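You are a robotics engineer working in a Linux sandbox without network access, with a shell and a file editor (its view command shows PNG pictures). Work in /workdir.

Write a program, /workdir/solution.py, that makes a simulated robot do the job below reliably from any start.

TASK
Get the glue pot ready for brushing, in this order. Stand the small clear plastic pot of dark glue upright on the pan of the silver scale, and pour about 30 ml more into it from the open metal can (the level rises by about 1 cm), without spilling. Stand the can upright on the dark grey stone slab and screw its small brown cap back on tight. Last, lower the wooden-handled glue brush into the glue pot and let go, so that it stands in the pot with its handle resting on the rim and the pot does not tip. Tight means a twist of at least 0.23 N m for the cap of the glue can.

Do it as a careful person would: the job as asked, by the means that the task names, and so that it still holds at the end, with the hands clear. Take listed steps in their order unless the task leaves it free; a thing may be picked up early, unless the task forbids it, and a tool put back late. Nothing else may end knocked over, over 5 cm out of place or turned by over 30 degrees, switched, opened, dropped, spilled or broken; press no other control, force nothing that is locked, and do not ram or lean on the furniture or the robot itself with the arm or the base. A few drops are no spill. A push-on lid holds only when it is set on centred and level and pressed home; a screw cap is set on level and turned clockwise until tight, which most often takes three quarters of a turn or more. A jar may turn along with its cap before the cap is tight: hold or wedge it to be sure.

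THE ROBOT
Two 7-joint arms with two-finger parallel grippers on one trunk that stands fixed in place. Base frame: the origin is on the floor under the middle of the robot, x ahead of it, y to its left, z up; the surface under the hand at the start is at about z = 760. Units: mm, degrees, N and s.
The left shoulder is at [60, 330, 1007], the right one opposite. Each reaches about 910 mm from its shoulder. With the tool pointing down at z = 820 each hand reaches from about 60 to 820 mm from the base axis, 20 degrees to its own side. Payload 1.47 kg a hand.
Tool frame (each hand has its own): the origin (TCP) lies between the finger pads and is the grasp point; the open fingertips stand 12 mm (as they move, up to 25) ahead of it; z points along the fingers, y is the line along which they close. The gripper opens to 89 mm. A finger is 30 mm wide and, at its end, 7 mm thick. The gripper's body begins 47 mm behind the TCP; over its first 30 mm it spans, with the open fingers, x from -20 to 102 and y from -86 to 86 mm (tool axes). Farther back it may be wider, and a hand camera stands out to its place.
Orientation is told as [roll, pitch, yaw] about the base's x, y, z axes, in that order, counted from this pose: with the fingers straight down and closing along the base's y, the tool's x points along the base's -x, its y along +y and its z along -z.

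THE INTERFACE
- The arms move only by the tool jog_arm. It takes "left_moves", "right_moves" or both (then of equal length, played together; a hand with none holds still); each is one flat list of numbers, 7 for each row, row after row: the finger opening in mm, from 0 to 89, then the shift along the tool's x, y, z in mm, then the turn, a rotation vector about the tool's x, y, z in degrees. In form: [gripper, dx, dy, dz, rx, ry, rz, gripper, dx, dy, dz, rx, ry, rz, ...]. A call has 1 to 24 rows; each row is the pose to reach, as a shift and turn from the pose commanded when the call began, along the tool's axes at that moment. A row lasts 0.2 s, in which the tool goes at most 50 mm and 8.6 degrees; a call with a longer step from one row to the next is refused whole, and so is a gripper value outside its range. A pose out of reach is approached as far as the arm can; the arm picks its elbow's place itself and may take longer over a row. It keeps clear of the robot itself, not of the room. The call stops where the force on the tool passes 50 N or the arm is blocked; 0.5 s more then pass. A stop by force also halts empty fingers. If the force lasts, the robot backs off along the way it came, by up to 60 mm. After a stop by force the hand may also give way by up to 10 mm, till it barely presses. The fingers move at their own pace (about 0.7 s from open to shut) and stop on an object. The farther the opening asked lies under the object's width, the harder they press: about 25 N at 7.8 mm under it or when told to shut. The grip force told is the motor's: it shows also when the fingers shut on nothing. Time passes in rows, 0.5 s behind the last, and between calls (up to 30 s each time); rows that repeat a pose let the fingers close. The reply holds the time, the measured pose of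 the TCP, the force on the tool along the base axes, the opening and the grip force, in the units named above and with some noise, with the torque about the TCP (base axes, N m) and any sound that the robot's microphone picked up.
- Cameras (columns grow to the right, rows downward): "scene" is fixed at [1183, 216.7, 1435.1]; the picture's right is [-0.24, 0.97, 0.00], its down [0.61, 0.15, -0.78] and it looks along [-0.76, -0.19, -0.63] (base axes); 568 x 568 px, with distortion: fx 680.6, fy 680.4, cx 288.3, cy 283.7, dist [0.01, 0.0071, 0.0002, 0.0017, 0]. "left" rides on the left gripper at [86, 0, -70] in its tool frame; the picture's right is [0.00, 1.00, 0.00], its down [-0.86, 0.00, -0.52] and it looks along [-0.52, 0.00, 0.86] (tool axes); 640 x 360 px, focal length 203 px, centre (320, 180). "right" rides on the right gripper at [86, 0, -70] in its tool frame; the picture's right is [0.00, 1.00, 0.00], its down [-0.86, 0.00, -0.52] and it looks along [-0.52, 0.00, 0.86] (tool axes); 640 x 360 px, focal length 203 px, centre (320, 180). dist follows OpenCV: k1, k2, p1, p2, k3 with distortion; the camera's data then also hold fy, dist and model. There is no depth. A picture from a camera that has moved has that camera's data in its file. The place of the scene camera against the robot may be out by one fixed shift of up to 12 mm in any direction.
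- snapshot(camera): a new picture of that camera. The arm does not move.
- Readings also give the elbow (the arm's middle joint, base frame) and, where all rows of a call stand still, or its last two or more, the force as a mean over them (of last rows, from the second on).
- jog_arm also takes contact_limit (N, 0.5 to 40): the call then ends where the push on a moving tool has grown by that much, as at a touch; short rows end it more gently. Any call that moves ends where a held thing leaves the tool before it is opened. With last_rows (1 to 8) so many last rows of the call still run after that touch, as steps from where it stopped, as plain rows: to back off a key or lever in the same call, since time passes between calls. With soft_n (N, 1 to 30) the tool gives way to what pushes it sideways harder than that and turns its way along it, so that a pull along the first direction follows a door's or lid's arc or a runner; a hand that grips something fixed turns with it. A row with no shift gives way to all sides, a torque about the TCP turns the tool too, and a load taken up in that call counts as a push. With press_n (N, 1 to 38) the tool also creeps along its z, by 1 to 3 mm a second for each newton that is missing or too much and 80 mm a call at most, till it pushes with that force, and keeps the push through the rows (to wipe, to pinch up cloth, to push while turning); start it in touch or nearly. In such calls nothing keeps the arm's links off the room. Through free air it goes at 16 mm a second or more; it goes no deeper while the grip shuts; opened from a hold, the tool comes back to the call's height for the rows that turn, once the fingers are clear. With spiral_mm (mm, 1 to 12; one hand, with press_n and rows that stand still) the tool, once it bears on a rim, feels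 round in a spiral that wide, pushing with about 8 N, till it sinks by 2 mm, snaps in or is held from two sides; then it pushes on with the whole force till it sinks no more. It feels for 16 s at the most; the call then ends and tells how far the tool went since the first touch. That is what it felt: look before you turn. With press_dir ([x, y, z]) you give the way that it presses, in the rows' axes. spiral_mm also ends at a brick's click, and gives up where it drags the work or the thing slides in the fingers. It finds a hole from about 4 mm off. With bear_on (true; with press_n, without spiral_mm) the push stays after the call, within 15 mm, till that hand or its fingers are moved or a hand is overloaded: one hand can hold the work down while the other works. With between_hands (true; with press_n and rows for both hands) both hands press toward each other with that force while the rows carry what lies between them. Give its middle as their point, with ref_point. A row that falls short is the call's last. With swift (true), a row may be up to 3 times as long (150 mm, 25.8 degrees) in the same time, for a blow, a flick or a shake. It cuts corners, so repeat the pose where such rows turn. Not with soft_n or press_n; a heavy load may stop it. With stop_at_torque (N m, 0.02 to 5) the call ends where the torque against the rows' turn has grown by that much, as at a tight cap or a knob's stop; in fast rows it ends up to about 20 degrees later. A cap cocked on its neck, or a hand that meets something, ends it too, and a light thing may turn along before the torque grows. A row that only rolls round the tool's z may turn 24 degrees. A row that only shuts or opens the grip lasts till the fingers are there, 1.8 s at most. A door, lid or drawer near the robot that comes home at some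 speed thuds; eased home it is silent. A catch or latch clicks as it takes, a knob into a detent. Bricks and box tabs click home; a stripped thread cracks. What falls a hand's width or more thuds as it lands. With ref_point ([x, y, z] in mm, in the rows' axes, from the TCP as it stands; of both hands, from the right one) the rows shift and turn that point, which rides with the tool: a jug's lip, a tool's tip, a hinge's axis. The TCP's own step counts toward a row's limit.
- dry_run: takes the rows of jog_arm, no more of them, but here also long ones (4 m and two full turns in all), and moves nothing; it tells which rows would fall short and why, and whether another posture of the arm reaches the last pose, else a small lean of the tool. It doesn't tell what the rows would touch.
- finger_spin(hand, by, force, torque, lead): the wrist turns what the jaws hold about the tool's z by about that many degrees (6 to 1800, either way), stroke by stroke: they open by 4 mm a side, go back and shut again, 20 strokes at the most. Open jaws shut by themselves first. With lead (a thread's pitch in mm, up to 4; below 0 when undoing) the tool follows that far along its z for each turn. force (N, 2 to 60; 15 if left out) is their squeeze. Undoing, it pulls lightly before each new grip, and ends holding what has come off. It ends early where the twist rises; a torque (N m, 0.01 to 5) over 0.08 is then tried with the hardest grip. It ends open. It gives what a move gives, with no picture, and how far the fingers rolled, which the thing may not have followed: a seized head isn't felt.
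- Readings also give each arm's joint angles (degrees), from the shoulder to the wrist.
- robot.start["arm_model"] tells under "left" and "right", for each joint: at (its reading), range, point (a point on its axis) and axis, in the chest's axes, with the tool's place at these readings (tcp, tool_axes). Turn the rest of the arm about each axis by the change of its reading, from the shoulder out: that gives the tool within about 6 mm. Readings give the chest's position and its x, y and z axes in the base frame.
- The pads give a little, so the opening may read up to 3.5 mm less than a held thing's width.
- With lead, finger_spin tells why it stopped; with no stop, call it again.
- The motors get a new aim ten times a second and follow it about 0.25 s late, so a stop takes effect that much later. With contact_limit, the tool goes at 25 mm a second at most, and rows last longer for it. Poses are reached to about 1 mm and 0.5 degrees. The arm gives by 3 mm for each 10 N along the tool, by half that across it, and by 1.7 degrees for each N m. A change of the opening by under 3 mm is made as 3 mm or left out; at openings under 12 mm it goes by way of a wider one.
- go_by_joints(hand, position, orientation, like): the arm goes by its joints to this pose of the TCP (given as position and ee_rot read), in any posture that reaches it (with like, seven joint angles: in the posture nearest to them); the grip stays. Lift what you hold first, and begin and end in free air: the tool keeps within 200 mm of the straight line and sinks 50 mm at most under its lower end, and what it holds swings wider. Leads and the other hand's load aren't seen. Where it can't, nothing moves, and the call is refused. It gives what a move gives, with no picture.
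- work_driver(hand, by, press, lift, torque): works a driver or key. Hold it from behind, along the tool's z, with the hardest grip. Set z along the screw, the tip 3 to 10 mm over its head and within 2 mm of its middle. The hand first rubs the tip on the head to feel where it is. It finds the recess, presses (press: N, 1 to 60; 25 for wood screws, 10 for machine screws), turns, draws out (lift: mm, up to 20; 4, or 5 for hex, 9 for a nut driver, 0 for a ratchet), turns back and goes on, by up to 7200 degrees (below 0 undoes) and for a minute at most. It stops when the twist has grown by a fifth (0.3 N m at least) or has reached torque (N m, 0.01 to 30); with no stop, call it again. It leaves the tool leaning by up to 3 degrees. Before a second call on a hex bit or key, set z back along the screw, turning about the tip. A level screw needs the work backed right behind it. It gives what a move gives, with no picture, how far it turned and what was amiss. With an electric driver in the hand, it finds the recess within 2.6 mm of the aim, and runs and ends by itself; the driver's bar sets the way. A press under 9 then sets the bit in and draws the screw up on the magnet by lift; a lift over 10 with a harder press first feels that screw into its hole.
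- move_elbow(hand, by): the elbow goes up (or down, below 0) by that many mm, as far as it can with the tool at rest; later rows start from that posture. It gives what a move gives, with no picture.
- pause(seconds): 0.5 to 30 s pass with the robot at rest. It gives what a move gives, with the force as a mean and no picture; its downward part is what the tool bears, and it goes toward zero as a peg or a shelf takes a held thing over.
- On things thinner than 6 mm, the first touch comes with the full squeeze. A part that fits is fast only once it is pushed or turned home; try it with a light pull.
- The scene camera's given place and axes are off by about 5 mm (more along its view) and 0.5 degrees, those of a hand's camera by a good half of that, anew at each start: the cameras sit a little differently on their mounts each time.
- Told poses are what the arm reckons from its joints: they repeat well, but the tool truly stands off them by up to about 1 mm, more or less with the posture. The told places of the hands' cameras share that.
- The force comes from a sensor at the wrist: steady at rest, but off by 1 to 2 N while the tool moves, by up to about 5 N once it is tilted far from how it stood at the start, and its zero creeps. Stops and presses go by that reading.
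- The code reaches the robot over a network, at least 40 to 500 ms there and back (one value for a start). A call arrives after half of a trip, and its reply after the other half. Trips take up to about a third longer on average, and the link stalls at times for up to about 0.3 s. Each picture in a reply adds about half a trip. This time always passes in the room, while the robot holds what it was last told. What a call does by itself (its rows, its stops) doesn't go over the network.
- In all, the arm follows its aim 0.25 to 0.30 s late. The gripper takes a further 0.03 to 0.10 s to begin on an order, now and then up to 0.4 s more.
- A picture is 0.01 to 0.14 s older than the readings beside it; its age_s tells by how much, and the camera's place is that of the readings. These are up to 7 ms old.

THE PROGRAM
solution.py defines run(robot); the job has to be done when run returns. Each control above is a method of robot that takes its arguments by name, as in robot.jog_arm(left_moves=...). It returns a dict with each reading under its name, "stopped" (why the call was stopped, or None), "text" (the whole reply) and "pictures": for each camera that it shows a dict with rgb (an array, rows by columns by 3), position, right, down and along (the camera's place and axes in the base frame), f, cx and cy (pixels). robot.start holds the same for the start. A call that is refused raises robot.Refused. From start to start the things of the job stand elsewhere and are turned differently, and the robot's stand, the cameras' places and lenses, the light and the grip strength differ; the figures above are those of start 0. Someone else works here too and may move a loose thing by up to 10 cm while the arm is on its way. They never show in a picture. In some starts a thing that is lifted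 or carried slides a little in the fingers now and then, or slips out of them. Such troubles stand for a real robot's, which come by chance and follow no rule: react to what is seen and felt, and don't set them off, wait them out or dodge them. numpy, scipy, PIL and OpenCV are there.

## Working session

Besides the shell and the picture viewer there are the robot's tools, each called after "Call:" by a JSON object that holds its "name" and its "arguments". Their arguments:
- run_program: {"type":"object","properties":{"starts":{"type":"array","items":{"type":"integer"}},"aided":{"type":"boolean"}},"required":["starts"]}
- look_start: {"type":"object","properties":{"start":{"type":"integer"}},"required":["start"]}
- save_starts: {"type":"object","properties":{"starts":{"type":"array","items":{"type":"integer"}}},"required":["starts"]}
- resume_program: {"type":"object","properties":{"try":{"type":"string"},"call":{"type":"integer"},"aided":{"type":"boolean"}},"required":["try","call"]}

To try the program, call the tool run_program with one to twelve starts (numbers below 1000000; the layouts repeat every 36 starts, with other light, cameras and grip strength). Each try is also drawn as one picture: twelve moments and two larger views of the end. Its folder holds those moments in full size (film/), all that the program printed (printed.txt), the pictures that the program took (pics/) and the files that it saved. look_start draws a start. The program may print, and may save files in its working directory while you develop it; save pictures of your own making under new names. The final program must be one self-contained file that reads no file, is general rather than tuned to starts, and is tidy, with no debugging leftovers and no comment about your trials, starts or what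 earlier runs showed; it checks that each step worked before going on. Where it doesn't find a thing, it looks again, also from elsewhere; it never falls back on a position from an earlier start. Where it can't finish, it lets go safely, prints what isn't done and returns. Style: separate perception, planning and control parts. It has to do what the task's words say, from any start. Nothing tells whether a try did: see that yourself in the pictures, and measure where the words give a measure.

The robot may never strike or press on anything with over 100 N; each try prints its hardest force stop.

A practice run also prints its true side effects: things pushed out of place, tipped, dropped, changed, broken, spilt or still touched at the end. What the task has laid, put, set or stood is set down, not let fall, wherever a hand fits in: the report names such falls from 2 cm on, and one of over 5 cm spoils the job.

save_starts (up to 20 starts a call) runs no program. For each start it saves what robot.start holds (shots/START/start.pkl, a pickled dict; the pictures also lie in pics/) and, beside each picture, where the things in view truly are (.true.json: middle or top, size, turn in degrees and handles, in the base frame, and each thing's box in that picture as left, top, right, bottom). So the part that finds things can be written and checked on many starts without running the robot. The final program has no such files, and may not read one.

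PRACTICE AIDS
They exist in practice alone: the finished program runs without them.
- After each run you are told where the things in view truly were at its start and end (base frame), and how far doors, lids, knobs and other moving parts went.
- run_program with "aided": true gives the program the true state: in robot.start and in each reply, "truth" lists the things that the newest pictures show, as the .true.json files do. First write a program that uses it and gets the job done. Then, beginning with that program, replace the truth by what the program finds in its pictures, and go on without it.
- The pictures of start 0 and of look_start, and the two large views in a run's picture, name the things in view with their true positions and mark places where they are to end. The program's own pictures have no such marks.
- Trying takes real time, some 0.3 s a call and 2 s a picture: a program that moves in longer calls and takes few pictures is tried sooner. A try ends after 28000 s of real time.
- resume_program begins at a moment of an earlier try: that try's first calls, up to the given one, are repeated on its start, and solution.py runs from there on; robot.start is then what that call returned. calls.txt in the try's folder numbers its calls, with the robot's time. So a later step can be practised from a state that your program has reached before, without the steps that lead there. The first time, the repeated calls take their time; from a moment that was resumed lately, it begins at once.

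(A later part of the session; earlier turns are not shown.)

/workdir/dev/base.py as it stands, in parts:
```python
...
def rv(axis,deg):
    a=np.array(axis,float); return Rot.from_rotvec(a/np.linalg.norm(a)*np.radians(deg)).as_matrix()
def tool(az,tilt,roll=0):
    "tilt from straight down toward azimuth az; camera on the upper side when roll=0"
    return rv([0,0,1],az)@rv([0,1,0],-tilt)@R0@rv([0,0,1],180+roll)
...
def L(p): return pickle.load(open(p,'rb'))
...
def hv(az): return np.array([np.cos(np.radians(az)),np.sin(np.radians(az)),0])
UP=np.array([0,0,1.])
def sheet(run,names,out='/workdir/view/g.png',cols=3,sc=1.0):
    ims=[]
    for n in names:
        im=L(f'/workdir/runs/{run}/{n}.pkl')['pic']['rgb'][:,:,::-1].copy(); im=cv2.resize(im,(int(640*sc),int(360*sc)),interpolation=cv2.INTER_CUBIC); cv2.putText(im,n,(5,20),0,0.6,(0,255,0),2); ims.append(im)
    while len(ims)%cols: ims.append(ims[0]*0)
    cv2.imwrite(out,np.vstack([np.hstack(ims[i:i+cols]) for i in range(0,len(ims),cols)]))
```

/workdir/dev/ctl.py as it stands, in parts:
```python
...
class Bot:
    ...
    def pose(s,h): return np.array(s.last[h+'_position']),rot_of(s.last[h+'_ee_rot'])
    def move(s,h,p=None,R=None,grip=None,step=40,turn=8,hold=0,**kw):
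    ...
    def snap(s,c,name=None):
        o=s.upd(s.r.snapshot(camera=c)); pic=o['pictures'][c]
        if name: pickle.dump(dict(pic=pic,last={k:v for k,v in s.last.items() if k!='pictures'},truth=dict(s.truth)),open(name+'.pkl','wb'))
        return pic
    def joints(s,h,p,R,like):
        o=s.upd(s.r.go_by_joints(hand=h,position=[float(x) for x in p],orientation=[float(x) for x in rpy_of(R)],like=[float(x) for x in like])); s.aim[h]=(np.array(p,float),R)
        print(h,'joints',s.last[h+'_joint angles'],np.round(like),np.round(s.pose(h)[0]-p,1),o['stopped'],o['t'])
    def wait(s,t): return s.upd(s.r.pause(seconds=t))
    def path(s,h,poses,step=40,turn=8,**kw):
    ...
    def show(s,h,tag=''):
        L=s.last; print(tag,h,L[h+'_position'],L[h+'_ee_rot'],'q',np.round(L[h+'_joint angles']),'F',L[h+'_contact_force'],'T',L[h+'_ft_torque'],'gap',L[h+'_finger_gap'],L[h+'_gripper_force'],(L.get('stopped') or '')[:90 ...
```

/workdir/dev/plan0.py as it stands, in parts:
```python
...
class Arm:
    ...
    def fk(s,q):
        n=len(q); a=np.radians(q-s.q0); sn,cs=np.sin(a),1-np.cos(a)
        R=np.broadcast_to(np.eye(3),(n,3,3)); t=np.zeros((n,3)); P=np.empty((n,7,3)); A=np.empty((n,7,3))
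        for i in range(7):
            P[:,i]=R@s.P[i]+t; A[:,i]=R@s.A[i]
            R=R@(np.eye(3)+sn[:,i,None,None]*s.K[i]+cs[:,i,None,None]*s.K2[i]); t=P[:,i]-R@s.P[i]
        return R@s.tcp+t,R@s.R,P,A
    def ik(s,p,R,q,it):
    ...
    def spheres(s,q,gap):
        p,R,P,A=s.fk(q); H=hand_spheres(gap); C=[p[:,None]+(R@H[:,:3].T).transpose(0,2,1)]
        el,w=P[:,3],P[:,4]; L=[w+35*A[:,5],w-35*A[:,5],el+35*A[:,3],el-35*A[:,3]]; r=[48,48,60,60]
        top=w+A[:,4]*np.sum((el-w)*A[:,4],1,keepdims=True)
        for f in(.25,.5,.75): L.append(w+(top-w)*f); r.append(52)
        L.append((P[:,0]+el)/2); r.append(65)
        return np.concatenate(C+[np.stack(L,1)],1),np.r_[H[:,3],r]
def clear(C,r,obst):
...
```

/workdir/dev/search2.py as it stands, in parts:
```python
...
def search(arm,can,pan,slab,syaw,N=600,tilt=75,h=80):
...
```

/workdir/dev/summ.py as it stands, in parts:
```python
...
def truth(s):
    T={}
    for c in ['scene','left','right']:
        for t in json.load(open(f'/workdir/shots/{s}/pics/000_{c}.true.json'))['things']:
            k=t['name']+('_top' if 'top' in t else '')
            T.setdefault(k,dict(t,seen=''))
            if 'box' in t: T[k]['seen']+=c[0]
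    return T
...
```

```bash
cd /workdir/dev && cat > search3.py <<'E'
from plan0 import *
from summ import truth
np.set_printoptions(precision=0,suppress=True,linewidth=170)
rng=np.random.default_rng(0)
def TT(a,t): return np.array([tool(x,t) for x in a])
def travel(arm,q,way):
    mg=np.full(len(q),1e3); er=np.zeros(len(q)); gain=er.copy()
    for p,R in way:
        p0,Ra,_,_=arm.fk(q); p=np.broadcast_to(p,p0.shape); w=Rot.from_matrix(Ra.transpose(0,2,1)@R).as_rotvec()
        n=int(np.ceil(max(np.percentile(np.linalg.norm(p-p0,axis=1),90)/40,np.percentile(np.linalg.norm(w,axis=1),90)/.14,1)))
        for i in range(1,n+1):
            q1,e=arm.ik(p0+(p-p0)*i/n,Ra@Rot.from_rotvec(w*i/n).as_matrix(),q,3); gain=np.maximum(gain,np.abs(q1-q).max(1)); q=q1
            er=np.maximum(er,e); mg=np.minimum(mg,np.minimum(q-arm.lo,arm.hi-q).min(1))
    return q,mg,er,gain
def capsearch(arm,cap,can,tilt,N=60,sw=25):
    sh=arm.P[0]; az=lambda p: np.degrees(np.arctan2(p[1]-sh[1],p[0]-sh[0]))
    a0=az(cap)+rng.uniform(-15,15,N); a1=az(can)+rng.uniform(-10,10,N)
    q=rng.uniform([-60,10,-50,60,-60,0,-40],[40,60,50,130,60,80,60],(N,7)); top=can+UP*(160+22)
    q,e=arm.ik(cap+UP*200+np.zeros((N,1)),TT(a0,tilt),q,25); q0=q
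    way=[(cap+UP*22,TT(a0,tilt)),(cap+UP*260,TT(a0,tilt)),(top+UP*50,TT(a1+sw,tilt)),(top,TT(a1+sw,tilt))]+[(top,TT(a1+k*sw,tilt)) for k in(-1,1,-1,1)]
    q,mg,er,gain=travel(arm,q,way)
    sc=np.minimum(mg,25)-gain-1000*(np.maximum(e,er)>2); i=np.argmax(sc)
    return dict(n=(sc>-10).sum(),mg=mg[i],gain=gain[i],er=er[i],a0=a0[i],a1=a1[i],d0=a0[i]-az(cap),d1=a1[i]-az(can),q0=q0[i],q=q[i])
if __name__=='__main__':
 for s in [0,18,9,10,12,19,23,27]:
  d=L(f'/workdir/shots/{s}/start.pkl'); T=truth(s)
  arm=Arm(d['arm_model']['left'],np.array(d['chest position']))
  cap=np.array(T['cap of the glue can']['centre']); sl=np.array(T['granite slab_top']['top']); u=arm.P[0]-sl; u[2]=0; can=sl+50*u/np.linalg.norm(u)
  for tilt in(20,30,40,50):
    r=capsearch(arm,cap,can,tilt); print(s,tilt,'n %d mg %.0f gain %.0f er %.1f d0 %.0f d1 %.0f'%tuple(r[k] for k in('n','mg','gain','er','d0','d1')),r['q0'],r['q'])
 print(arm.lo,arm.hi)
E
python3 search3.py
```

```text
0 20 n 57 mg 73 gain 8 er 0.0 d0 7 d1 9 [  4.  31.  61.  99. -41.  50.  33.] [ -1.  34.  41.  82. -41.  60.  58.]
0 30 n 59 mg 41 gain 9 er 0.0 d0 -2 d1 -1 [-60. -65.  85. 106.  87.  67. -48.] [-94. -72.  86.  93.  76.  64. -10.]
0 40 n 47 mg 36 gain 11 er 0.0 d0 -4 d1 7 [-55. -68.  84. 114. 100.  61. -58.] [-88. -78.  85.  99.  78.  53.  -2.]
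0 50 n 37 mg 40 gain 16 er 0.0 d0 -14 d1 -3 [-56. -45.  96. 118. 106.  46. -85.] [-85. -61. 100. 107.  80.  24. -20.]
18 20 n 58 mg 48 gain 8 er 0.0 d0 -14 d1 -2 [-72. -38. 109.  98.  53.  57. -46.] [-88. -46.  97. 102.  50.  57.  -6.]
18 30 n 57 mg 41 gain 9 er 0.0 d0 6 d1 10 [-62. -36. 107. 109.  53.  37. -27.] [-81. -47.  97. 109.  44.  43.  12.]
18 40 n 46 mg 35 gain 11 er 0.0 d0 -1 d1 3 [-55. -70.  83. 114. 100.  61. -54.] [-76. -77.  82. 114.  82.  53. -12.]
18 50 n 20 mg 45 gain 13 er 1.4 d0 13 d1 -7 [ 26.  30.  52. 106.  88. -40. -86.] [ 19.  21.  28. 108.  98. -34. -81.]
9 20 n 25 mg 34 gain 12 er 0.2 d0 2 d1 -10 [ 43.  43.  20.  64. -18.  56.  11.] [ 29.  50.  11.  49. -16.  63.  22.]
9 30 n 58 mg 63 gain 9 er 0.0 d0 14 d1 -7 [ 31.  41.  38.  77. -46.  45.  40.] [ 17.  44.  29.  68. -41.  48.  40.]
9 40 n 56 mg 63 gain 11 er 0.0 d0 3 d1 0 [ 19.  41.  47.  88. -60.  30.  41.] [ 17.  40.  27.  77. -56.  41.  62.]
9 50 n 41 mg 61 gain 14 er 0.0 d0 -4 d1 5 [ 63.  31.  -5.  97.  45.   3. -44.] [ 80.  56. -62.  85.  32.  21.  24.]
10 20 n 0 mg 17 gain 26 er 55.1 d0 4 d1 8 [ 14.  39.  48.  81. -38.  54.  25.] [29. 70. -8. 14. -3. 78. 34.]
10 30 n 0 mg 27 gain 14 er 11.4 d0 8 d1 -4 [ 27.  27.  25.  94. -28.  33.  27.] [ 25.  62.   9.  32. -23.  60.  31.]
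10 40 n 60 mg 53 gain 11 er 0.0 d0 15 d1 -8 [ 30.  24.  19. 101. -47.  22.  51.] [ 20.  49.  12.  61. -35.  36.  39.]
10 50 n 44 mg 61 gain 12 er 0.0 d0 1 d1 6 [ 53.  23.  -5. 113.   7.  -5.  -4.] [ 56.  57. -47.  67.   9.  26.  40.]
12 20 n 0 mg 25 gain 27 er 21.7 d0 7 d1 8 [ 44.  21.  20.  97. -14.  44.  17.] [23. 59. -7. 33. -5. 71. 37.]
12 30 n 57 mg 54 gain 11 er 0.0 d0 5 d1 -10 [  8.  29.  60. 106. -48.  36.  37.] [ -0.  50.  36.  61. -46.  52.  37.]
12 40 n 50 mg 59 gain 11 er 0.0 d0 13 d1 -5 [ 14.  22.  51. 111. -64.  25.  61.] [  4.  43.  24.  73. -51.  38.  53.]
12 50 n 32 mg 57 gain 13 er 0.0 d0 -14 d1 -5 [ 10.  23.  49. 123. -17.  -6.  -7.] [ 30.  38. -15.  84. -37.  15.  57.]
19 20 n 0 mg 14 gain 25 er 74.7 d0 10 d1 -2 [ 17.  45.  57.  77. -49.  61.  36.] [19. 71. -3. 14. -4. 75. 22.]
19 30 n 0 mg 12 gain 25 er 39.8 d0 -13 d1 4 [ 20.  32.  39.  92. -21.  33.  -3.] [ 22.  73. -12.  13.  -4.  68.  33.]
19 40 n 18 mg 29 gain 19 er 0.7 d0 15 d1 -6 [ 47.  24.   7. 101. -37.  20.  46.] [ 19.  57.   2.  46. -23.  41.  33.]
19 50 n 41 mg 58 gain 12 er 0.0 d0 -15 d1 -5 [ 18.  29.  38. 110.   5.  -1. -28.] [ 34.  54. -27.  63.  -3.  21.  33.]
23 20 n 0 mg 12 gain 25 er 41.6 d0 1 d1 7 [58. 42. -4. 64.  2. 54.  0.] [ 40.  58. -11.  37.  -2.  68.  34.]
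23 30 n 34 mg 36 gain 12 er 0.1 d0 12 d1 -9 [61. 35. -5. 80. -6. 36. 17.] [ 41.  52. -11.  51.  -1.  49.  19.]
23 40 n 58 mg 64 gain 11 er 0.0 d0 -10 d1 -2 [ 45.  32.  12.  92.   6.  18. -18.] [ 50.  47. -22.  67.  -4.  32.  32.]
23 50 n 53 mg 62 gain 13 er 0.0 d0 -9 d1 -8 [ 47.  31.  13.  98.  29.   2. -38.] [ 62.  48. -37.  79.  18.  13.  15.]
27 20 n 0 mg 11 gain 25 er 34.3 d0 7 d1 -7 [56. 53. -6. 45.  3. 62.  6.] [35. 72. -6.  9. -1. 79. 20.]
27 30 n 32 mg 40 gain 10 er 0.1 d0 9 d1 -7 [ 61.  42. -11.  69.   3.  40.   8.] [ 44.  53. -19.  50.   6.  50.  19.]
27 40 n 54 mg 60 gain 11 er 0.0 d0 12 d1 3 [ 59.  37.  -8.  82. -11.  22.  23.] [ 49.  49. -22.  63.  -9.  37.  41.]
27 50 n 52 mg 59 gain 13 er 0.0 d0 -12 d1 6 [ 44.  36.  12.  89.  29.   7. -41.] [ 69.  57. -53.  72.  17.  25.  35.]
[-175. -116. -175.   -3. -175.  -95. -175.] [175. 118. 175. 181. 175. 178. 175.]
```

```bash
cd /workdir && cat > solution.py <<'E'
import sys,os,warnings
warnings.simplefilter('ignore')
sys.path.insert(0,'/workdir/dev')
from ctl import *
from search2 import search,pourpose,Arm
def run(robot):
    t0=time.time()
    b=Bot(robot); T=b.truth
    pot=np.array(T['glue pot']['centre']); pan=np.array(T['glue scale pan_top']['top']); can=np.array(T['refill can of glue']['centre']); can[2]=760
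    slab=np.array(T['granite slab_top']['top']); D=tool(0,0,180)
    b.move('right',[380,-330,1080],D); b.snap('right','rs')
    b.move('left',[520,130,1150],D); b.snap('left','ls')
    b.move('left',[pot[0]+50,pot[1],900],D); b.snap('left','pot1'); pot=np.array(T['glue pot']['centre'])
    b.path('left',[(np.r_[pot[:2],870],D),(np.r_[pot[:2],800],D)],step=20)
    b.move('left',grip=60,hold=1)
    b.move('left',[pot[0],pot[1],835],D,step=15); b.snap('left','pot4')
    tp=pan+[-20,-20,0]
    b.move('left',[tp[0],tp[1],835],D,step=25)
    b.move('left',[tp[0],tp[1],812],D,step=3,contact_limit=3)
    b.move('left',grip=89,hold=1)
    b.path('left',[(np.r_[tp[:2],880],D),(np.r_[tp[:2],920]+[40,0,0],D)]); b.snap('left','pot7')
    b.move('left',[450,150,1050],D); b.snap('left','pot9'); can=np.array(T['refill can of glue']['centre']); can[2]=760
    arm=Arm(robot.start['arm_model']['left'],np.array(robot.start['chest position']))
    r=search(arm,can,pan,slab,T['granite slab_top']['yaw'],N=200)
    a=hv(r['gaz']); R=tool(r['gaz'],75); g=can+80*UP-4*a
    q,_=arm.ik((g-80*a+200*UP)[None],R[None],r['q0'][None],20)
    b.joints('left',g-80*a+200*UP,R,q[0]); b.snap('left','can1')
    b.path('left',[(g-80*a+90*UP,R),(g-70*a+15*UP,R)]); b.snap('left','can2')
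    can=np.array(T['refill can of glue']['centre']); can[2]=760; g=can+80*UP-4*a
    b.move('left',g-35*a,R,step=15); b.snap('left','can3')
    b.move('left',g,R,step=5,contact_limit=5)
    print(b.wait(.5)['left_mean force'])
    b.move('left',grip=0,hold=1); b.snap('left','can5')
    b.move('left',g+60*UP,R,step=15); b.snap('left','can6'); print(b.wait(1)['left_mean force']); print(T['refill can of glue'])
    u=np.array([60,330,0])-slab; u[2]=0; spot=slab+45*u/np.linalg.norm(u)+UP; saz=r['saz']; R=tool(saz,75); a=hv(saz)
    b.move('left',spot+UP*110-4*a,R,step=25,turn=4); b.snap('left','slab1')
    b.move('left',spot+UP*70-4*a,R,step=4,contact_limit=4)
    b.move('left',grip=89,hold=1); p=b.aim['left'][0]
    b.move('left',p-70*a+15*UP,step=10); b.snap('left','slab3'); print(T['refill can of glue'])
    b.move('left',p-120*a+220*UP)
    cap=np.array(T['cap of the glue can']['centre']); cap[2]=760
    az=np.degrees(np.arctan2(cap[1]-330,cap[0]-60)); R=tool(az,42); p=cap+UP*280-40*hv(az)
    q,e=arm.ik(p[None],R[None],np.array([[25,25,30,100,-50,30,35.]]),30)
    b.joints('left',p,R,q[0]); b.snap('left','cap0')
    b.move('left',cap+UP*75-4*hv(az),R,grip=55); b.snap('left','cap1'); cap=np.array(T['cap of the glue can']['centre']); cap[2]=760
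    b.move('left',cap+UP*30.5-4*hv(az),R,step=6,contact_limit=5); b.snap('left','cap2')
    b.move('left',grip=25,hold=1); b.snap('left','cap3'); print(T['cap of the glue can'])
    b.move('left',cap+UP*260,R); b.snap('left','cap4'); print(T['cap of the glue can'])
    can=np.array(T['refill can of glue']['centre']); can[2]=790; az=np.degrees(np.arctan2(can[1]-330,can[0]-60))+25; R=tool(az,42)
    b.move('left',can+UP*225-50*hv(az),R); b.snap('left','on0')
    b.move('left',can+UP*210-4*hv(az),R); b.snap('left','on1'); b.snap('scene','sc'); print(T['cap of the glue can'],T['refill can of glue'])
    print('real',time.time()-t0)
E
```

```text
(no output)
```

Call:
{"name": "run_program", "arguments": {"starts": [0], "aided": true}}

```text
start 0: the program ran to its end; ended at 76 s after 52 calls; force stops 0; side effects: glue can cap is still touched; picture: runs/010_start0/film.png
truly, at the start (base frame, mm): glue pot middle [437.0, 177.0, 791.0], turned -174.0 degrees; glue scale pan top [618.0, 270.0, 778.0], turned -90.0 degrees; refill can of glue middle [471.0, -72.0, 843.0], turned -92.0 degrees; granite slab top [711.0, 21.0, 789.0], turned 45.0 degrees; glue brush middle [545.0, -180.0, 765.0], turned 90.0 degrees; glue pot top [437.0, 177.0, 764.0], turned -174.0 degrees; cap of the glue can middle [430.0, -180.0, 767.0], turned 90.0 degrees; glue scale tare button middle [514.0, 215.0, 779.0], slid to -0.0 (shut 0.0, open 2.0); lid of the glue pot middle [390.0, 330.0, 766.0], turned 90.0 degrees; blunt bone folder middle [630.0, -321.0, 763.0], turned 102.0 degrees; crepe rubber block middle [390.0, -430.0, 769.0], turned 90.0 degrees; granite slab middle [711.0, 21.0, 775.0], turned 45.0 degrees; glue scale middle [600.0, 270.0, 769.0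], turned -90.0 degrees; nozzle cap of the new glue bottle middle [370.0, -550.0, 898.0], turned 90.0 degrees
truly, at the end (base frame, mm): glue pot middle [598.0, 251.0, 809.0], turned -174.0 degrees; glue scale pan top [618.0, 270.0, 778.0], turned -90.0 degrees; refill can of glue middle [672.0, 41.0, 873.0], turned -79.0 degrees; granite slab top [711.0, 21.0, 789.0], turned 45.0 degrees; glue brush middle [545.0, -180.0, 765.0], turned 90.0 degrees; glue pot top [598.0, 251.0, 782.0], turned -174.0 degrees; cap of the glue can middle [672.0, 42.0, 977.0], turned 144.0 degrees; granite slab middle [711.0, 21.0, 775.0], turned 45.0 degrees; nozzle cap of the new glue bottle middle [370.0, -550.0, 898.0], turned 90.0 degrees; glue scale tare button middle [514.0, 215.0, 779.0], slid to -0.0 (shut 0.0, open 2.0); crepe rubber block middle [390.0, -430.0, 769.0], turned 90.0 degrees; glue scale middle [600.0, 270.0, 769.0], turned -90.0 degrees; new glue bottle middle [370.0, -550.0, 819.0], turned 90.0 degrees; steel star stamp middle [920.0, -31.0, 767.0], turned 90.0 degrees; blunt bone folder middle [630.0, -321.0, 763.0], turned 102.0 degrees; sponge middle [500.0, -600.0, 776.0]
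truly, parts that move: glue scale tare button slides from 0 (shut) to 2 (open) mm: -0 at the start, -0 to -0 on the way, -0 at the end
10 (left hand): the force on the tool changed by as much as was asked; the commanded pose now lies on the row's line, as far along as the tool got t 50.4
left at [666.  41. 870.] err [-1. -0.  0.] 0.1 q [-22.6, 51.6, 60.1, 118.1, -153.2, 64.4, 127.1] F [1.4, -0.7, 0.2] T [0.01, 0.11, 0.07] gap 88.8 0.1 None t 51.8
left at [596.  47. 885.] err [-1. -0.  0.] 0.2 q [-27.8, 42.9, 66.6, 132.3, -148.4, 69.7, 131.8] F [1.2, -0.9, 0.1] T [0.01, 0.07, 0.09] gap 88.8 0.0 None t 54.3
{'name': 'refill can of glue', 'centre': [672.0, 41.0, 873.0], 'size': [86.0, 86.0, 166.0], 'yaw': -79.0, 'tilt': 0, 'foot_top_z': [790.0, 956.0]}
left at [ 546.   53. 1090.] err [-1.  0.  0.] 0.2 q [-67.6, 33.9, 116.1, 135.2, -119.9, 59.1, 110.0] F [1.4, -0.5, 0.0] T [-0.01, 0.05, 0.05] gap 88.8 0.2 None t 56.8
left joints [4.3, -3.1, 49.8, 126.4, 8.0, 13.7, -6.2] [  7.  -3.  47. 126.   7.  14.  -5.] [ 0.  0. -0.] None 60.3
left at [ 428. -177.  836.] err [ 0. -0.  1.] 0.2 q [69.0, 31.3, -26.2, 119.3, -53.8, -18.8, 55.5] F [1.4, -1.2, 0.4] T [0.14, 0.18, -0.07] gap 54.8 0.1 None t 62.8
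left at [ 428. -176.  790.] err [0. 0. 0.] 0.1 q [74.7, 40.1, -32.0, 119.2, -44.3, -26.0, 51.5] F [1.2, -0.7, 0.6] T [0.12, 0.17, -0.06] gap 54.8 0.0 None t 65.7
left at [ 428. -176.  790.] err [ 0.  0. -0.] 0.1 q [74.7, 40.2, -32.0, 119.2, -44.3, -26.0, 51.5] F [1.1, -0.9, 0.7] T [0.14, 0.17, -0.05] gap 36.6 25.4 None t 67.6
{'name': 'cap of the glue can', 'centre': [431.0, -179.0, 768.0], 'size': [37.0, 37.0, 15.0], 'yaw': 90.0, 'tilt': 0, 'foot_top_z': [760.0, 775.0]}
left at [ 429. -180. 1020.] err [-1.  0.  0.] 0.1 q [8.7, 9.6, 45.3, 118.8, -21.6, 13.1, 16.2] F [1.0, -1.2, 0.4] T [0.14, 0.14, -0.02] gap 36.6 24.6 None t 70.2
{'name': 'cap of the glue can', 'centre': [433.0, -183.0, 997.0], 'size': [37.0, 37.0, 15.0], 'yaw': 90.0, 'tilt': 0, 'foot_top_z': [989.0, 1004.0]}
left at [ 622.   41. 1016.] err [0. 0. 1.] 0.2 q [10.3, 10.2, 21.7, 110.9, -50.2, 31.2, 67.5] F [0.8, -0.4, 0.5] T [0.05, 0.15, 0.03] gap 36.6 25.2 None t 73.1
left at [ 668.   41. 1000.] err [-0. -0.  0.] 0.3 q [10.6, 18.7, 19.9, 102.6, -52.5, 30.9, 66.3] F [0.5, -0.1, 0.7] T [-0.01, 0.13, 0.0] gap 36.6 24.4 None t 74.7
{'name': 'cap of the glue can', 'centre': [672.0, 42.0, 977.0], 'size': [37.0, 37.0, 15.0], 'yaw': 144.0, 'tilt': 0, 'foot_top_z': [969.0, 984.0]} {'name': 'refill can of glue', 'centre': [672.0, 41.0, 873.0], 'size': [86.0, 86.0, 166.0], 'yaw': -79.0, 'tilt': 0, 'foot_top_z': [790.0, 956.0]}
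real 124.68374800682068
```

```bash
cd /workdir/dev && python3 -c "
from base import *
sheet('010_start0',['ls','pot1','pot7','can2','can6','slab3','cap0','cap1','cap3','cap4','on0','on1'],sc=0.8)"
```

```text
(no output)
```

View /workdir/view/g.png

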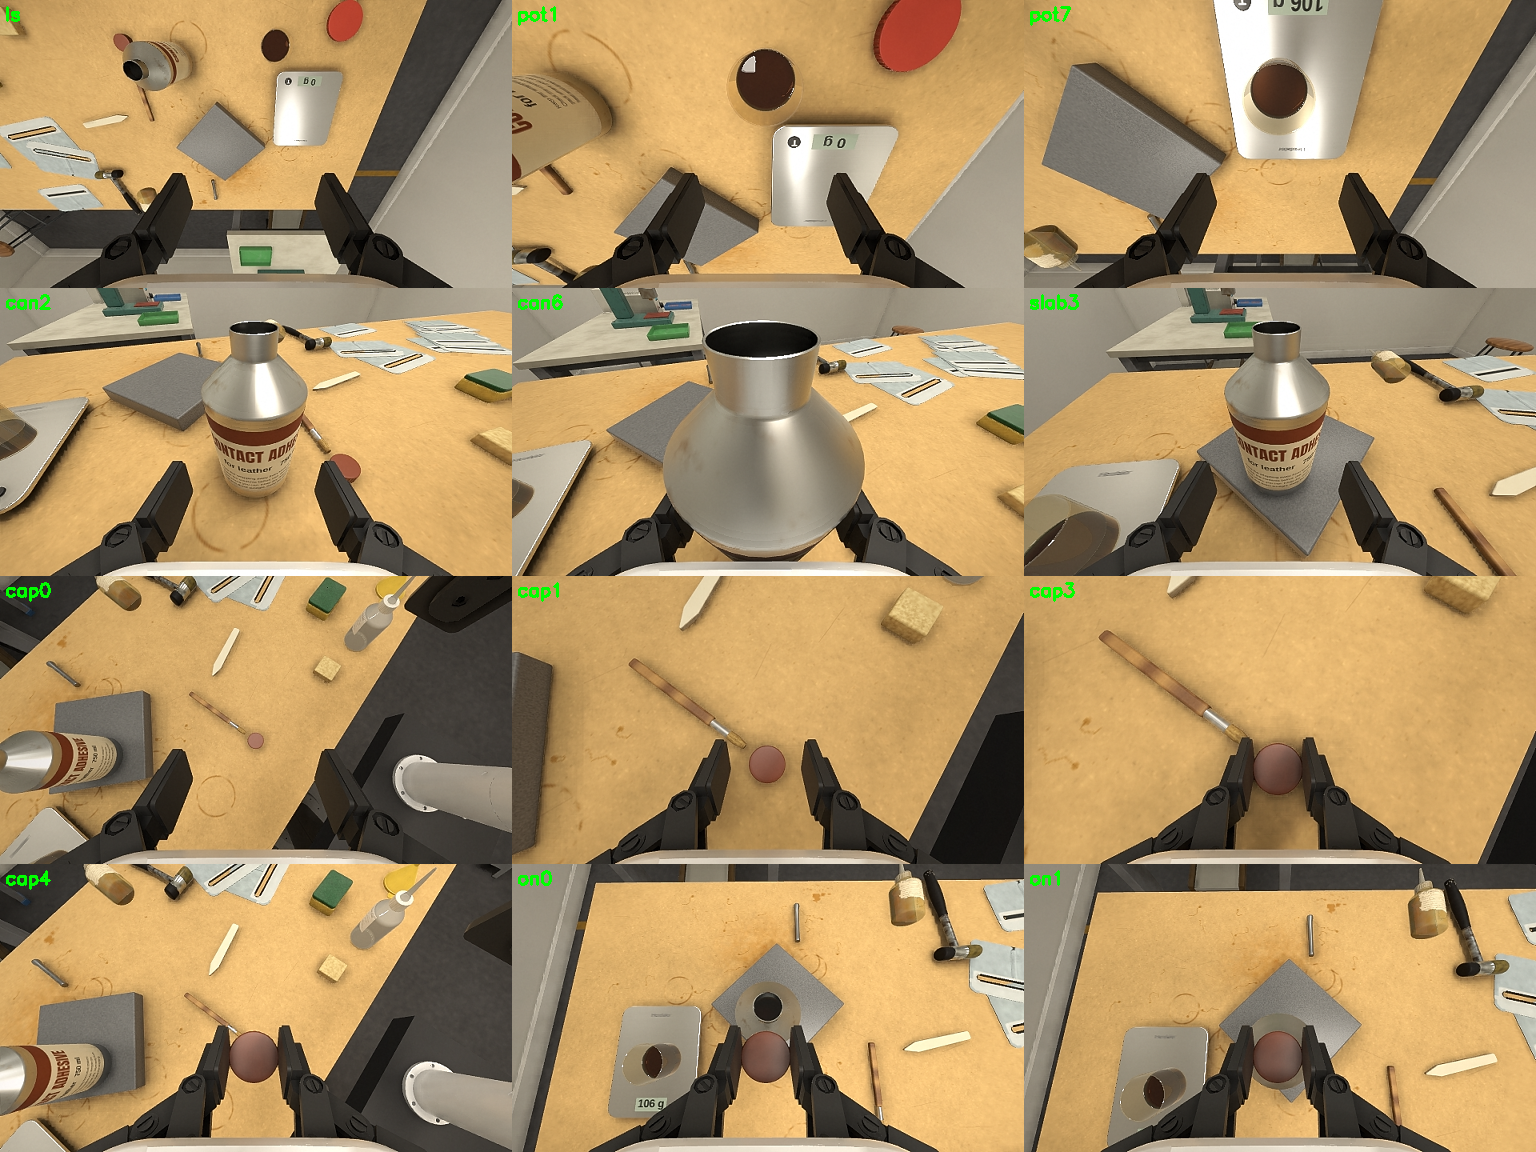

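```bash
cd /workdir && cat > solution.py <<'E'
import sys,os,warnings
warnings.simplefilter('ignore')
sys.path.insert(0,'/workdir/dev')
from ctl import *
def run(robot):
    t0=time.time()
    b=Bot(robot); T=b.truth; b.grip['left']=25
    can=np.array([672.,41,790]); az0=np.degrees(np.arctan2(can[1]-330,can[0]-60))
    P=lambda d,z:(np.r_[can[:2],z]-4.5*hv(az0+d),tool(az0+d,42))
    def st(tag):
        b.show('left',tag); b.snap('left',tag); c,k=T['cap of the glue can'],T['refill can of glue']; print('    cap',c['centre'],c['yaw'],c['tilt'],'can',k['centre'],k['yaw'],k['tilt'])
    b.path('left',[P(25,990)]); st('a')
    b.path('left',[P(25,965)],step=1.5,contact_limit=4); st('b'); print(b.last['text'][-400:])
    for i in range(9):
        z=b.aim['left'][0][2]; Ra=b.aim['left'][1]
        b.path('left',[(*P(d,z),25) for d in np.linspace(25,-25,9)[1:]],press_n=6,press_dir=[float(x) for x in Ra.T@-UP],stop_at_torque=0.32); st(f's{i}')
        if i==0: print(b.last['text'][-600:])
        if b.last['stopped']: print(b.last['text'][-600:]); break
        z=b.pose('left')[0][2]; b.aim['left']=b.pose('left')
        b.move('left',grip=48)
        b.path('left',[P(d,z) for d in np.linspace(-25,25,7)[1:]],turn=8.5)
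        b.move('left',grip=25)
    print('real',time.time()-t0)
E
```

```text
(no output)
```

Call:
{"name": "resume_program", "arguments": {"try": "runs/010_start0", "call": 52, "aided": true}}

```text
start 0: the program ran to its end; ended at 155 s after 49 calls; force stops 0; side effects: glue can cap is still touched; picture: runs/011_start0/film.png
truly, at the start (base frame, mm): glue pot middle [437.0, 177.0, 791.0], turned -174.0 degrees; glue scale pan top [618.0, 270.0, 778.0], turned -90.0 degrees; refill can of glue middle [471.0, -72.0, 843.0], turned -92.0 degrees; granite slab top [711.0, 21.0, 789.0], turned 45.0 degrees; glue brush middle [545.0, -180.0, 765.0], turned 90.0 degrees; glue pot top [437.0, 177.0, 764.0], turned -174.0 degrees; cap of the glue can middle [430.0, -180.0, 767.0], turned 90.0 degrees; glue scale tare button middle [514.0, 215.0, 779.0], slid to -0.0 (shut 0.0, open 2.0); lid of the glue pot middle [390.0, 330.0, 766.0], turned 90.0 degrees; blunt bone folder middle [630.0, -321.0, 763.0], turned 102.0 degrees; crepe rubber block middle [390.0, -430.0, 769.0], turned 90.0 degrees; granite slab middle [711.0, 21.0, 775.0], turned 45.0 degrees; glue scale middle [600.0, 270.0, 769.0], turned -90.0 degrees; nozzle cap of the new glue bottle middle [370.0, -550.0, 898.0], turned 90.0 degrees
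truly, at the end (base frame, mm): glue pot middle [598.0, 251.0, 809.0], turned -174.0 degrees; glue scale pan top [618.0, 270.0, 778.0], turned -90.0 degrees; refill can of glue middle [665.0, 39.0, 873.0], turned 80.0 degrees; granite slab top [711.0, 21.0, 789.0], turned 45.0 degrees; glue brush middle [545.0, -180.0, 765.0], turned 90.0 degrees; glue pot top [598.0, 251.0, 782.0], turned -174.0 degrees; cap of the glue can middle [665.0, 39.0, 952.0], turned 97.0 degrees; granite slab middle [711.0, 21.0, 775.0], turned 45.0 degrees; nozzle cap of the new glue bottle middle [370.0, -550.0, 898.0], turned 90.0 degrees; glue scale tare button middle [514.0, 215.0, 779.0], slid to -0.0 (shut 0.0, open 2.0); glue scale middle [600.0, 270.0, 769.0], turned -90.0 degrees; crepe rubber block middle [390.0, -430.0, 769.0], turned 90.0 degrees; steel star stamp middle [920.0, -31.0, 767.0], turned 90.0 degrees; new glue bottle middle [370.0, -550.0, 819.0], turned 90.0 degrees; blunt bone folder middle [630.0, -321.0, 763.0], turned 102.0 degrees; sponge middle [500.0, -600.0, 776.0]
truly, parts that move: glue scale tare button slides from 0 (shut) to 2 (open) mm: -0 at the start, -0 to -0 on the way, -0 at the end
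 15.5, -25.0] F [1.1, -1.0, 0.6] T [0.14, 0.15, -0.04] gap 47.7 0.0 None t 116.5
left at [666.9  40.6 964.7] err [-0.6 -0.4 -0.7] 0.3 q [38.1, 20.2, -12.1, 106.3, -42.4, 20.6, 63.4] F [-0.3, -2.9, 5.1] T [-0.08, 0.11, 0.01] gap 36.6 25.0 None t 120.3
s5 left [669.8, 46.7, 964.6] [0.2, 42.3, 130.0] q [-27.  31.  54. 109.  -8.  15. -28.] F [1.4, -0.9, 6.6] T [0.14, 0.24, 0.03] gap 36.6 25.6  t 123.1
    cap [676.0, 39.0, 952.0] -146.0 0 can [676.0, 39.0, 873.0] 156.0 0
left at [669.8  46.8 964.5] err [ 0.   0.1 -0.1] 0.2 q [-27.0, 31.6, 54.6, 109.0, -7.9, 14.9, -28.6] F [1.3, -0.9, 0.5] T [0.11, 0.16, -0.04] gap 48.1 0.1 None t 125.6
left at [666.7  38.6 964.8] err [-0.8 -2.4  0.2] 0.4 q [41.7, 20.7, -15.9, 106.4, -40.0, 20.1, 61.8] F [1.4, -2.2, 2.9] T [-0.03, 0.07, 0.04] gap 36.6 24.6 None t 129.0
s6 left [669.0, 44.3, 964.4] [0.0, 41.9, 129.6] q [-25.  30.  52. 109.  -5.  15. -30.] F [0.5, 0.7, 5.2] T [0.22, -0.01, 0.03] gap 36.6 24.8  t 132.6
    cap [675.0, 38.0, 952.0] 166.0 0 can [675.0, 38.0, 873.0] 119.0 0
left at [668.9  44.3 964.3] err [-0.1  0.  -0.1] 0.1 q [-24.9, 30.4, 52.5, 108.7, -4.9, 15.1, -30.6] F [1.2, -1.0, 0.5] T [0.13, 0.16, -0.05] gap 48.1 0.0 None t 134.7
left at [666.8  37.9 964.6] err [-0.7 -3.1  0.2] 0.6 q [45.0, 21.0, -19.6, 106.7, -36.8, 19.1, 59.8] F [-0.3, -2.2, 3.8] T [-0.04, 0.15, 0.01] gap 36.6 24.7 None t 138.2
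s7 left [668.8, 43.3, 964.7] [0.0, 42.0, 129.6] q [-24.  30.  51. 109.  -2.  15. -33.] F [1.0, -2.4, 4.8] T [0.13, 0.25, 0.01] gap 36.6 24.4  t 141.5
    cap [675.0, 37.0, 952.0] 116.0 0 can [675.0, 37.0, 873.0] 70.0 0
left at [668.7  43.3 964.6] err [-0.1  0.  -0.1] 0.1 q [-23.5, 29.6, 51.2, 108.7, -1.9, 15.1, -32.7] F [1.1, -0.9, 0.4] T [0.11, 0.14, -0.04] gap 48.1 0.1 None t 143.6
left at [667.4  40.  964.9] err [-0.1 -1.   0.2] 0.4 q [47.4, 21.3, -22.4, 106.8, -34.5, 19.0, 57.9] F [-0.9, -2.1, 4.4] T [-0.06, 0.14, 0.01] gap 36.6 24.4 None t 147.1
s8 left [671.8, 49.7, 964.5] [-0.6, 42.1, 129.7] q [-22.  28.  49. 109.   2.  15. -36.] F [1.4, 2.5, 6.6] T [0.33, -0.07, 0.04] gap 36.6 25.3  t 149.9
    cap [680.0, 40.0, 952.0] 74.0 1 can [680.0, 41.0, 874.0] 59.0 1
left at [672.   49.7 964.3] err [ 0.2  0.  -0.2] 0.1 q [-22.1, 28.4, 49.1, 109.0, 2.3, 14.4, -35.9] F [1.1, -1.1, 0.4] T [0.14, 0.13, -0.03] gap 47.7 0.0 None t 152.0
left at [665.6  37.5 965.3] err [-1.9 -3.5  0.8] 0.3 q [50.1, 21.5, -24.9, 106.9, -32.6, 19.0, 57.1] F [0.0, 1.9, 5.3] T [0.13, 0.1, 0.03] gap 36.3 24.6 None t 155.2
real 144.79585433006287
```

```bash
cd /workdir && cut -c1-330 runs/011_start0/printed.txt
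```

```text
a left [666.7, 41.0, 990.3] [0.3, 42.0, 179.9] q [  9.  20.  22. 103. -55.  30.  69.] F [0.6, -0.5, 0.5] T [0.04, 0.13, 0.05] gap 36.6 24.7  t 76.6
    cap [671.0, 41.0, 968.0] 144.0 0 can [672.0, 41.0, 873.0] -79.0 0
b left [667.6, 40.8, 986.4] [0.3, 42.0, 179.8] q [  9.  20.  22. 103. -56.  30.  69.] F [0.5, -0.5, 0.0] T [0.04, 0.08, 0.04] gap 36.6 24.4 stopped in row 7 (left hand): the force on the tool changed by as much as was asked; the c t 79.1
    cap [672.0, 41.0, 963.0] 144.0 0 can [672.0, 41.0, 873.0] -79.0 0
taken
s0 left [669.4, 44.3, 976.6] [0.0, 42.5, 129.9] q [-35.  38.  64. 107. -30.  19. -12.] F [1.6, -2.0, 4.1] T [0.07, 0.36, 0.0] gap 36.6 25.3  t 82.0
    cap [672.0, 41.0, 953.0] 94.0 0 can [673.0, 41.0, 873.0] -83.0 0
taken
left at [669.9  44.3 972.6] err [ 0.5  0.  -4. ] 0.5 q [-34.2, 38.5, 63.8, 106.8, -30.5, 19.0, -12.2] F [1.2, -0.7, 0.4] T [0.09, 0.17, -0.07] gap 48.1 0.1 None t 83.6
left at [667.7  41.  973.4] err [ 0.2 -0.  -3.2] 0.6 q [15.3, 20.3, 14.2, 103.8, -54.3, 28.3, 69.3] F [0.4, -0.8, 1.0] T [0.06, 0.09, -0.02] gap 36.6 24.7 None t 87.1
s1 left [669.2, 45.1, 973.0] [-0.9, 41.6, 129.3] q [-32.  36.  61. 107. -26.  18. -15.] F [0.6, -0.2, 5.1] T [0.26, -0.07, -0.02] gap 36.6 24.6  t 89.5
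    cap [673.0, 42.0, 953.0] 45.0 1 can [672.0, 42.0, 873.0] -85.0 0
left at [669.1  45.3 973. ] err [-0.1  0.2  0. ] 0.2 q [-32.4, 35.7, 61.2, 107.5, -25.9, 17.9, -15.1] F [1.2, -0.8, 0.3] T [0.08, 0.14, -0.04] gap 48.1 0.0 None t 91.6
left at [667.1  40.8 969.2] err [-0.4 -0.2 -3.8] 0.4 q [21.2, 19.9, 7.0, 104.8, -51.2, 25.4, 68.1] F [0.5, 0.3, 0.5] T [0.03, 0.12, 0.05] gap 36.6 24.5 None t 95.1
s2 left [669.7, 43.5, 968.7] [0.6, 42.2, 129.8] q [-32.  36.  60. 108. -22.  17. -18.] F [2.2, -1.6, 5.5] T [0.17, 0.14, 0.01] gap 36.6 24.4  t 97.5
    cap [672.0, 40.0, 952.0] -6.0 0 can [672.0, 40.0, 873.0] -89.0 0
left at [669.5  43.4 968.6] err [-0.2 -0.1 -0.1] 0.3 q [-31.6, 35.9, 60.3, 107.5, -22.0, 17.2, -18.5] F [1.0, -0.8, 0.4] T [0.1, 0.13, -0.04] gap 47.7 0.1 None t 99.6
left at [666.6  40.9 965.2] err [-0.9 -0.1 -3.5] 0.2 q [27.0, 20.0, 0.4, 105.3, -49.3, 23.9, 67.8] F [0.4, -2.1, 2.7] T [-0.08, 0.1, 0.0] gap 36.3 25.4 None t 103.3
s3 left [668.8, 46.5, 965.6] [-0.3, 41.6, 130.3] q [-29.  33.  57. 109. -18.  16. -20.] F [0.6, -0.5, 4.7] T [0.21, 0.04, 0.05] gap 36.3 25.0  t 106.1
    cap [673.0, 43.0, 952.0] -55.0 0 can [673.0, 43.0, 873.0] -136.0 0
left at [668.8  46.7 965.5] err [ 0.   0.2 -0.1] 0.1 q [-29.4, 33.2, 57.1, 108.6, -17.5, 15.8, -20.5] F [1.1, -1.0, 0.6] T [0.14, 0.15, -0.02] gap 47.7 0.0 None t 108.1
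left at [667.1  40.9 965.3] err [-0.4 -0.1 -0.3] 0.6 q [33.6, 20.0, -7.3, 106.1, -45.8, 21.3, 65.5] F [0.2, 1.4, 3.1] T [0.16, 0.09, 0.04] gap 36.3 24.9 None t 111.6
s4 left [668.7, 41.8, 965.4] [0.1, 42.2, 129.4] q [-28.  33.  56. 108. -13.  16. -25.] F [1.6, -1.4, 5.2] T [0.22, 0.05, 0.01] gap 36.3 25.1  t 114.4
    cap [672.0, 38.0, 952.0] -103.0 0 can [672.0, 38.0, 873.0] -171.0 0
left at [668.6  41.7 965.3] err [-0.1 -0.1 -0.1] 0.1 q [-28.0, 33.0, 56.2, 108.4, -12.9, 15.5, -25.0] F [1.1, -1.0, 0.6] T [0.14, 0.15, -0.04] gap 47.7 0.0 None t 116.5
left at [666.9  40.6 964.7] err [-0.6 -0.4 -0.7] 0.3 q [38.1, 20.2, -12.1, 106.3, -42.4, 20.6, 63.4] F [-0.3, -2.9, 5.1] T [-0.08, 0.11, 0.01] gap 36.6 25.0 None t 120.3
s5 left [669.8, 46.7, 964.6] [0.2, 42.3, 130.0] q [-27.  31.  54. 109.  -8.  15. -28.] F [1.4, -0.9, 6.6] T [0.14, 0.24, 0.03] gap 36.6 25.6  t 123.1
    cap [676.0, 39.0, 952.0] -146.0 0 can [676.0, 39.0, 873.0] 156.0 0
left at [669.8  46.8 964.5] err [ 0.   0.1 -0.1] 0.2 q [-27.0, 31.6, 54.6, 109.0, -7.9, 14.9, -28.6] F [1.3, -0.9, 0.5] T [0.11, 0.16, -0.04] gap 48.1 0.1 None t 125.6
left at [666.7  38.6 964.8] err [-0.8 -2.4  0.2] 0.4 q [41.7, 20.7, -15.9, 106.4, -40.0, 20.1, 61.8] F [1.4, -2.2, 2.9] T [-0.03, 0.07, 0.04] gap 36.6 24.6 None t 129.0
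s6 left [669.0, 44.3, 964.4] [0.0, 41.9, 129.6] q [-25.  30.  52. 109.  -5.  15. -30.] F [0.5, 0.7, 5.2] T [0.22, -0.01, 0.03] gap 36.6 24.8  t 132.6
    cap [675.0, 38.0, 952.0] 166.0 0 can [675.0, 38.0, 873.0] 119.0 0
left at [668.9  44.3 964.3] err [-0.1  0.  -0.1] 0.1 q [-24.9, 30.4, 52.5, 108.7, -4.9, 15.1, -30.6] F [1.2, -1.0, 0.5] T [0.13, 0.16, -0.05] gap 48.1 0.0 None t 134.7
left at [666.8  37.9 964.6] err [-0.7 -3.1  0.2] 0.6 q [45.0, 21.0, -19.6, 106.7, -36.8, 19.1, 59.8] F [-0.3, -2.2, 3.8] T [-0.04, 0.15, 0.01] gap 36.6 24.7 None t 138.2
s7 left [668.8, 43.3, 964.7] [0.0, 42.0, 129.6] q [-24.  30.  51. 109.  -2.  15. -33.] F [1.0, -2.4, 4.8] T [0.13, 0.25, 0.01] gap 36.6 24.4  t 141.5
    cap [675.0, 37.0, 952.0] 116.0 0 can [675.0, 37.0, 873.0] 70.0 0
left at [668.7  43.3 964.6] err [-0.1  0.  -0.1] 0.1 q [-23.5, 29.6, 51.2, 108.7, -1.9, 15.1, -32.7] F [1.1, -0.9, 0.4] T [0.11, 0.14, -0.04] gap 48.1 0.1 None t 143.6
left at [667.4  40.  964.9] err [-0.1 -1.   0.2] 0.4 q [47.4, 21.3, -22.4, 106.8, -34.5, 19.0, 57.9] F [-0.9, -2.1, 4.4] T [-0.06, 0.14, 0.01] gap 36.6 24.4 None t 147.1
s8 left [671.8, 49.7, 964.5] [-0.6, 42.1, 129.7] q [-22.  28.  49. 109.   2.  15. -36.] F [1.4, 2.5, 6.6] T [0.33, -0.07, 0.04] gap 36.6 25.3  t 149.9
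    cap [680.0, 40.0, 952.0] 74.0 1 can [680.0, 41.0, 874.0] 59.0 1
left at [672.   49.7 964.3] err [ 0.2  0.  -0.2] 0.1 q [-22.1, 28.4, 49.1, 109.0, 2.3, 14.4, -35.9] F [1.1, -1.1, 0.4] T [0.14, 0.13, -0.03] gap 47.7 0.0 None t 152.0
left at [665.6  37.5 965.3] err [-1.9 -3.5  0.8] 0.3 q [50.1, 21.5, -24.9, 106.9, -32.6, 19.0, 57.1] F [0.0, 1.9, 5.3] T [0.13, 0.1, 0.03] gap 36.3 24.6 None t 155.2
real 144.79585433006287
```

```bash
cd /workdir/dev && cat > search4.py <<'E'
from plan0 import *
from summ import truth
import time
np.set_printoptions(precision=0,suppress=True,linewidth=190)
def TT(a,t,roll=0): return np.array([tool(x,y,r) for x,y,r in np.broadcast(a,t,roll)])
def HV(a): return np.stack([np.cos(np.radians(a)),np.sin(np.radians(a)),0*a],-1)
def route(arm,way,obst,gap,seed=None,rng=np.random.default_rng(0)):
    N=len(way[0][1]); way=[(np.broadcast_to(p,(N,3)),R) for p,R in way]
    q=rng.uniform([-120,-90,-150,20,-170,-80,-170],[120,100,150,160,170,170,170],(N,7)) if seed is None else seed
    q,e=arm.ik(*way[0],q,30); k=np.nonzero(e<1)[0]; q0=q=q[k]; n=len(k)
    if not n: return None
    cl=np.full(n,1e3); mg=cl.copy(); er=np.zeros(n); gain=er.copy(); el=cl.copy()
    for p,R in way[1:]:
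        p,R=p[k],R[k]; p0,Ra,_,_=arm.fk(q); w=Rot.from_matrix(Ra.transpose(0,2,1)@R).as_rotvec()
        m=int(np.ceil(max(np.linalg.norm(p-p0,axis=1).mean()/50,np.linalg.norm(w,axis=1).mean()/.18,1)))
        for i in range(1,m+1):
            q1,e=arm.ik(p0+(p-p0)*i/m,Ra@Rot.from_rotvec(w*i/m).as_matrix(),q,3); gain=np.maximum(gain,np.abs(q1-q).max(1)); q=q1
            er=np.maximum(er,e); mg=np.minimum(mg,np.minimum(q-arm.lo,arm.hi-q).min(1)); C,r=arm.spheres(q,gap); j=r>=45; cl=np.minimum(cl,clear(C[:,j],r[j],obst)); el=np.minimum(el,C[:,-5,2])
    sc=np.minimum(np.minimum(cl,60),2*np.minimum(mg,30))-gain-100*np.maximum(er-1,0)-np.maximum(1020-el,0)
    i=np.argmax(sc); return dict(i=k[i],n=(sc>10).sum(),sc=sc[i],cl=cl[i],mg=mg[i],er=er[i],gain=gain[i],el=el[i],q0=q0[i],q=q[i])
def spot_on(slab,yaw):
    g=np.linspace(-52,52,27); U=np.stack(np.meshgrid(g,g,[0]),-1).reshape(-1,3); P=slab+U@rv(UP,yaw).T
    dl=np.hypot(P[:,0]-60,P[:,1]-330); dr=np.hypot(P[:,0]-60,P[:,1]+330)
    c=np.maximum(dl-760,0)**2+np.maximum(dr-785,0)**2+.05*(U**2).sum(1); i=c.argmin(); return P[i],dl[i],dr[i]
if __name__=='__main__':
 rng=np.random.default_rng(1)
 for s in [0,18,16,9,10,12,13,19,23,24,27]:
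  d=L(f'/workdir/shots/{s}/start.pkl'); T=truth(s); t0=time.time()
  arm=Arm(d['arm_model']['right'],np.array(d['chest position']))
  sl=np.array(T['granite slab_top']['top']); yaw=T['granite slab_top']['yaw']; pan=np.array(T['glue scale pan_top']['top']); can,dl,dr=spot_on(sl+UP,yaw)
  obst=[dict(c=pan+[-20,-20,0],r=34,top=840),dict(c=pan-[18,0,0],yaw=0,half=[110,85],top=778),dict(c=sl,yaw=yaw,half=[100,100],top=790)]
  N=500; az0=np.degrees(np.arctan2(can[1]+330,can[0]-60)); az=az0+rng.uniform(-20,40,N); R=TT(az,82); g=can+55*UP-8*HV(az)
  r=route(arm,[(g-90*HV(az)+200*UP,R),(g-80*HV(az)+10*UP,R),(g,R)],obst,86)
  print(s,'dl %.0f dr %.0f'%(dl,dr),'n %d sc %.0f cl %.0f mg %.0f gain %.0f er %.1f el %.0f'%tuple(r[k] for k in('n','sc','cl','mg','gain','er','el')),'az %.0f'%(az[r['i']]-az0),r['q0'],r['q'],'%.1fs'%(time.time()-t0))
E
python3 search4.py
```

```text
0 dl 721 dr 740 n 10 sc 12 cl 41 mg 21 gain 9 er 0.0 el 1000 az 25 [  77.   25.  -69.  119.  129.   62. -126.] [  58.   58.  -46.  102.  154.   70. -133.] 0.2s
18 dl 659 dr 697 n 10 sc 15 cl 41 mg 25 gain 6 er 0.0 el 1000 az 39 [-103.  -50.   94.  120.  132.  101. -114.] [-115.  -66.  121.  106.  150.   93. -126.] 0.1s
16 dl 743 dr 671 n 0 sc 6 cl 33 mg 28 gain 7 er 0.0 el 1000 az 38 [  71.   45.  -88.  125.  127.  100. -117.] [  56.   62.  -57.  112.  147.   94. -130.] 0.1s
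9 dl 762 dr 688 n 0 sc 9 cl 35 mg 29 gain 6 er 0.0 el 1000 az 39 [  66.   43.  -84.  121.  126.   97. -118.] [  52.   62.  -55.  108.  146.   92. -129.] 0.1s
10 dl 798 dr 810 n 0 sc 7 cl 38 mg 27 gain 11 er 0.0 el 1000 az 25 [  27.   24.  -16.  101.  122.   46. -130.] [  27.   58.  -12.   78.  138.   50. -142.] 0.1s
12 dl 786 dr 835 n 9 sc 20 cl 57 mg 27 gain 14 er 0.0 el 1000 az 19 [  38.   27.  -20.   97.  131.   39. -132.] [  35.   62.  -18.   70.  147.   44. -141.] 0.1s
13 dl 804 dr 828 n 3 sc 13 cl 46 mg 23 gain 13 er 0.0 el 1000 az 23 [  53.   33.  -46.  100.  131.   52. -123.] [  43.   66.  -36.   74.  152.   54. -130.] 0.1s
19 dl 842 dr 868 n 8 sc 21 cl 58 mg 41 gain 18 er 0.0 el 1000 az 31 [  30.   39.  -26.   82.  118.   55. -117.] [  27.   76.  -22.   48.  131.   49. -123.] 0.1s
23 dl 775 dr 698 n 13 sc 23 cl 53 mg 26 gain 8 er 0.0 el 1000 az 22 [-67.  57.  92. 114. 153.   3. 149.] [-43.  78.  71.  99. 137.  15. 145.] 0.2s
24 dl 758 dr 815 n 14 sc 28 cl 58 mg 38 gain 10 er 0.0 el 1000 az 39 [  46.   42.  -49.   89.  121.   77. -115.] [  39.   70.  -37.   68.  137.   71. -124.] 0.2s
27 dl 774 dr 696 n 13 sc 30 cl 58 mg 32 gain 8 er 0.0 el 1000 az 31 [  56.   12.  -57.  123.  116.   63. -130.] [  44.   50.  -40.  109.  143.   77. -140.] 0.2s
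```

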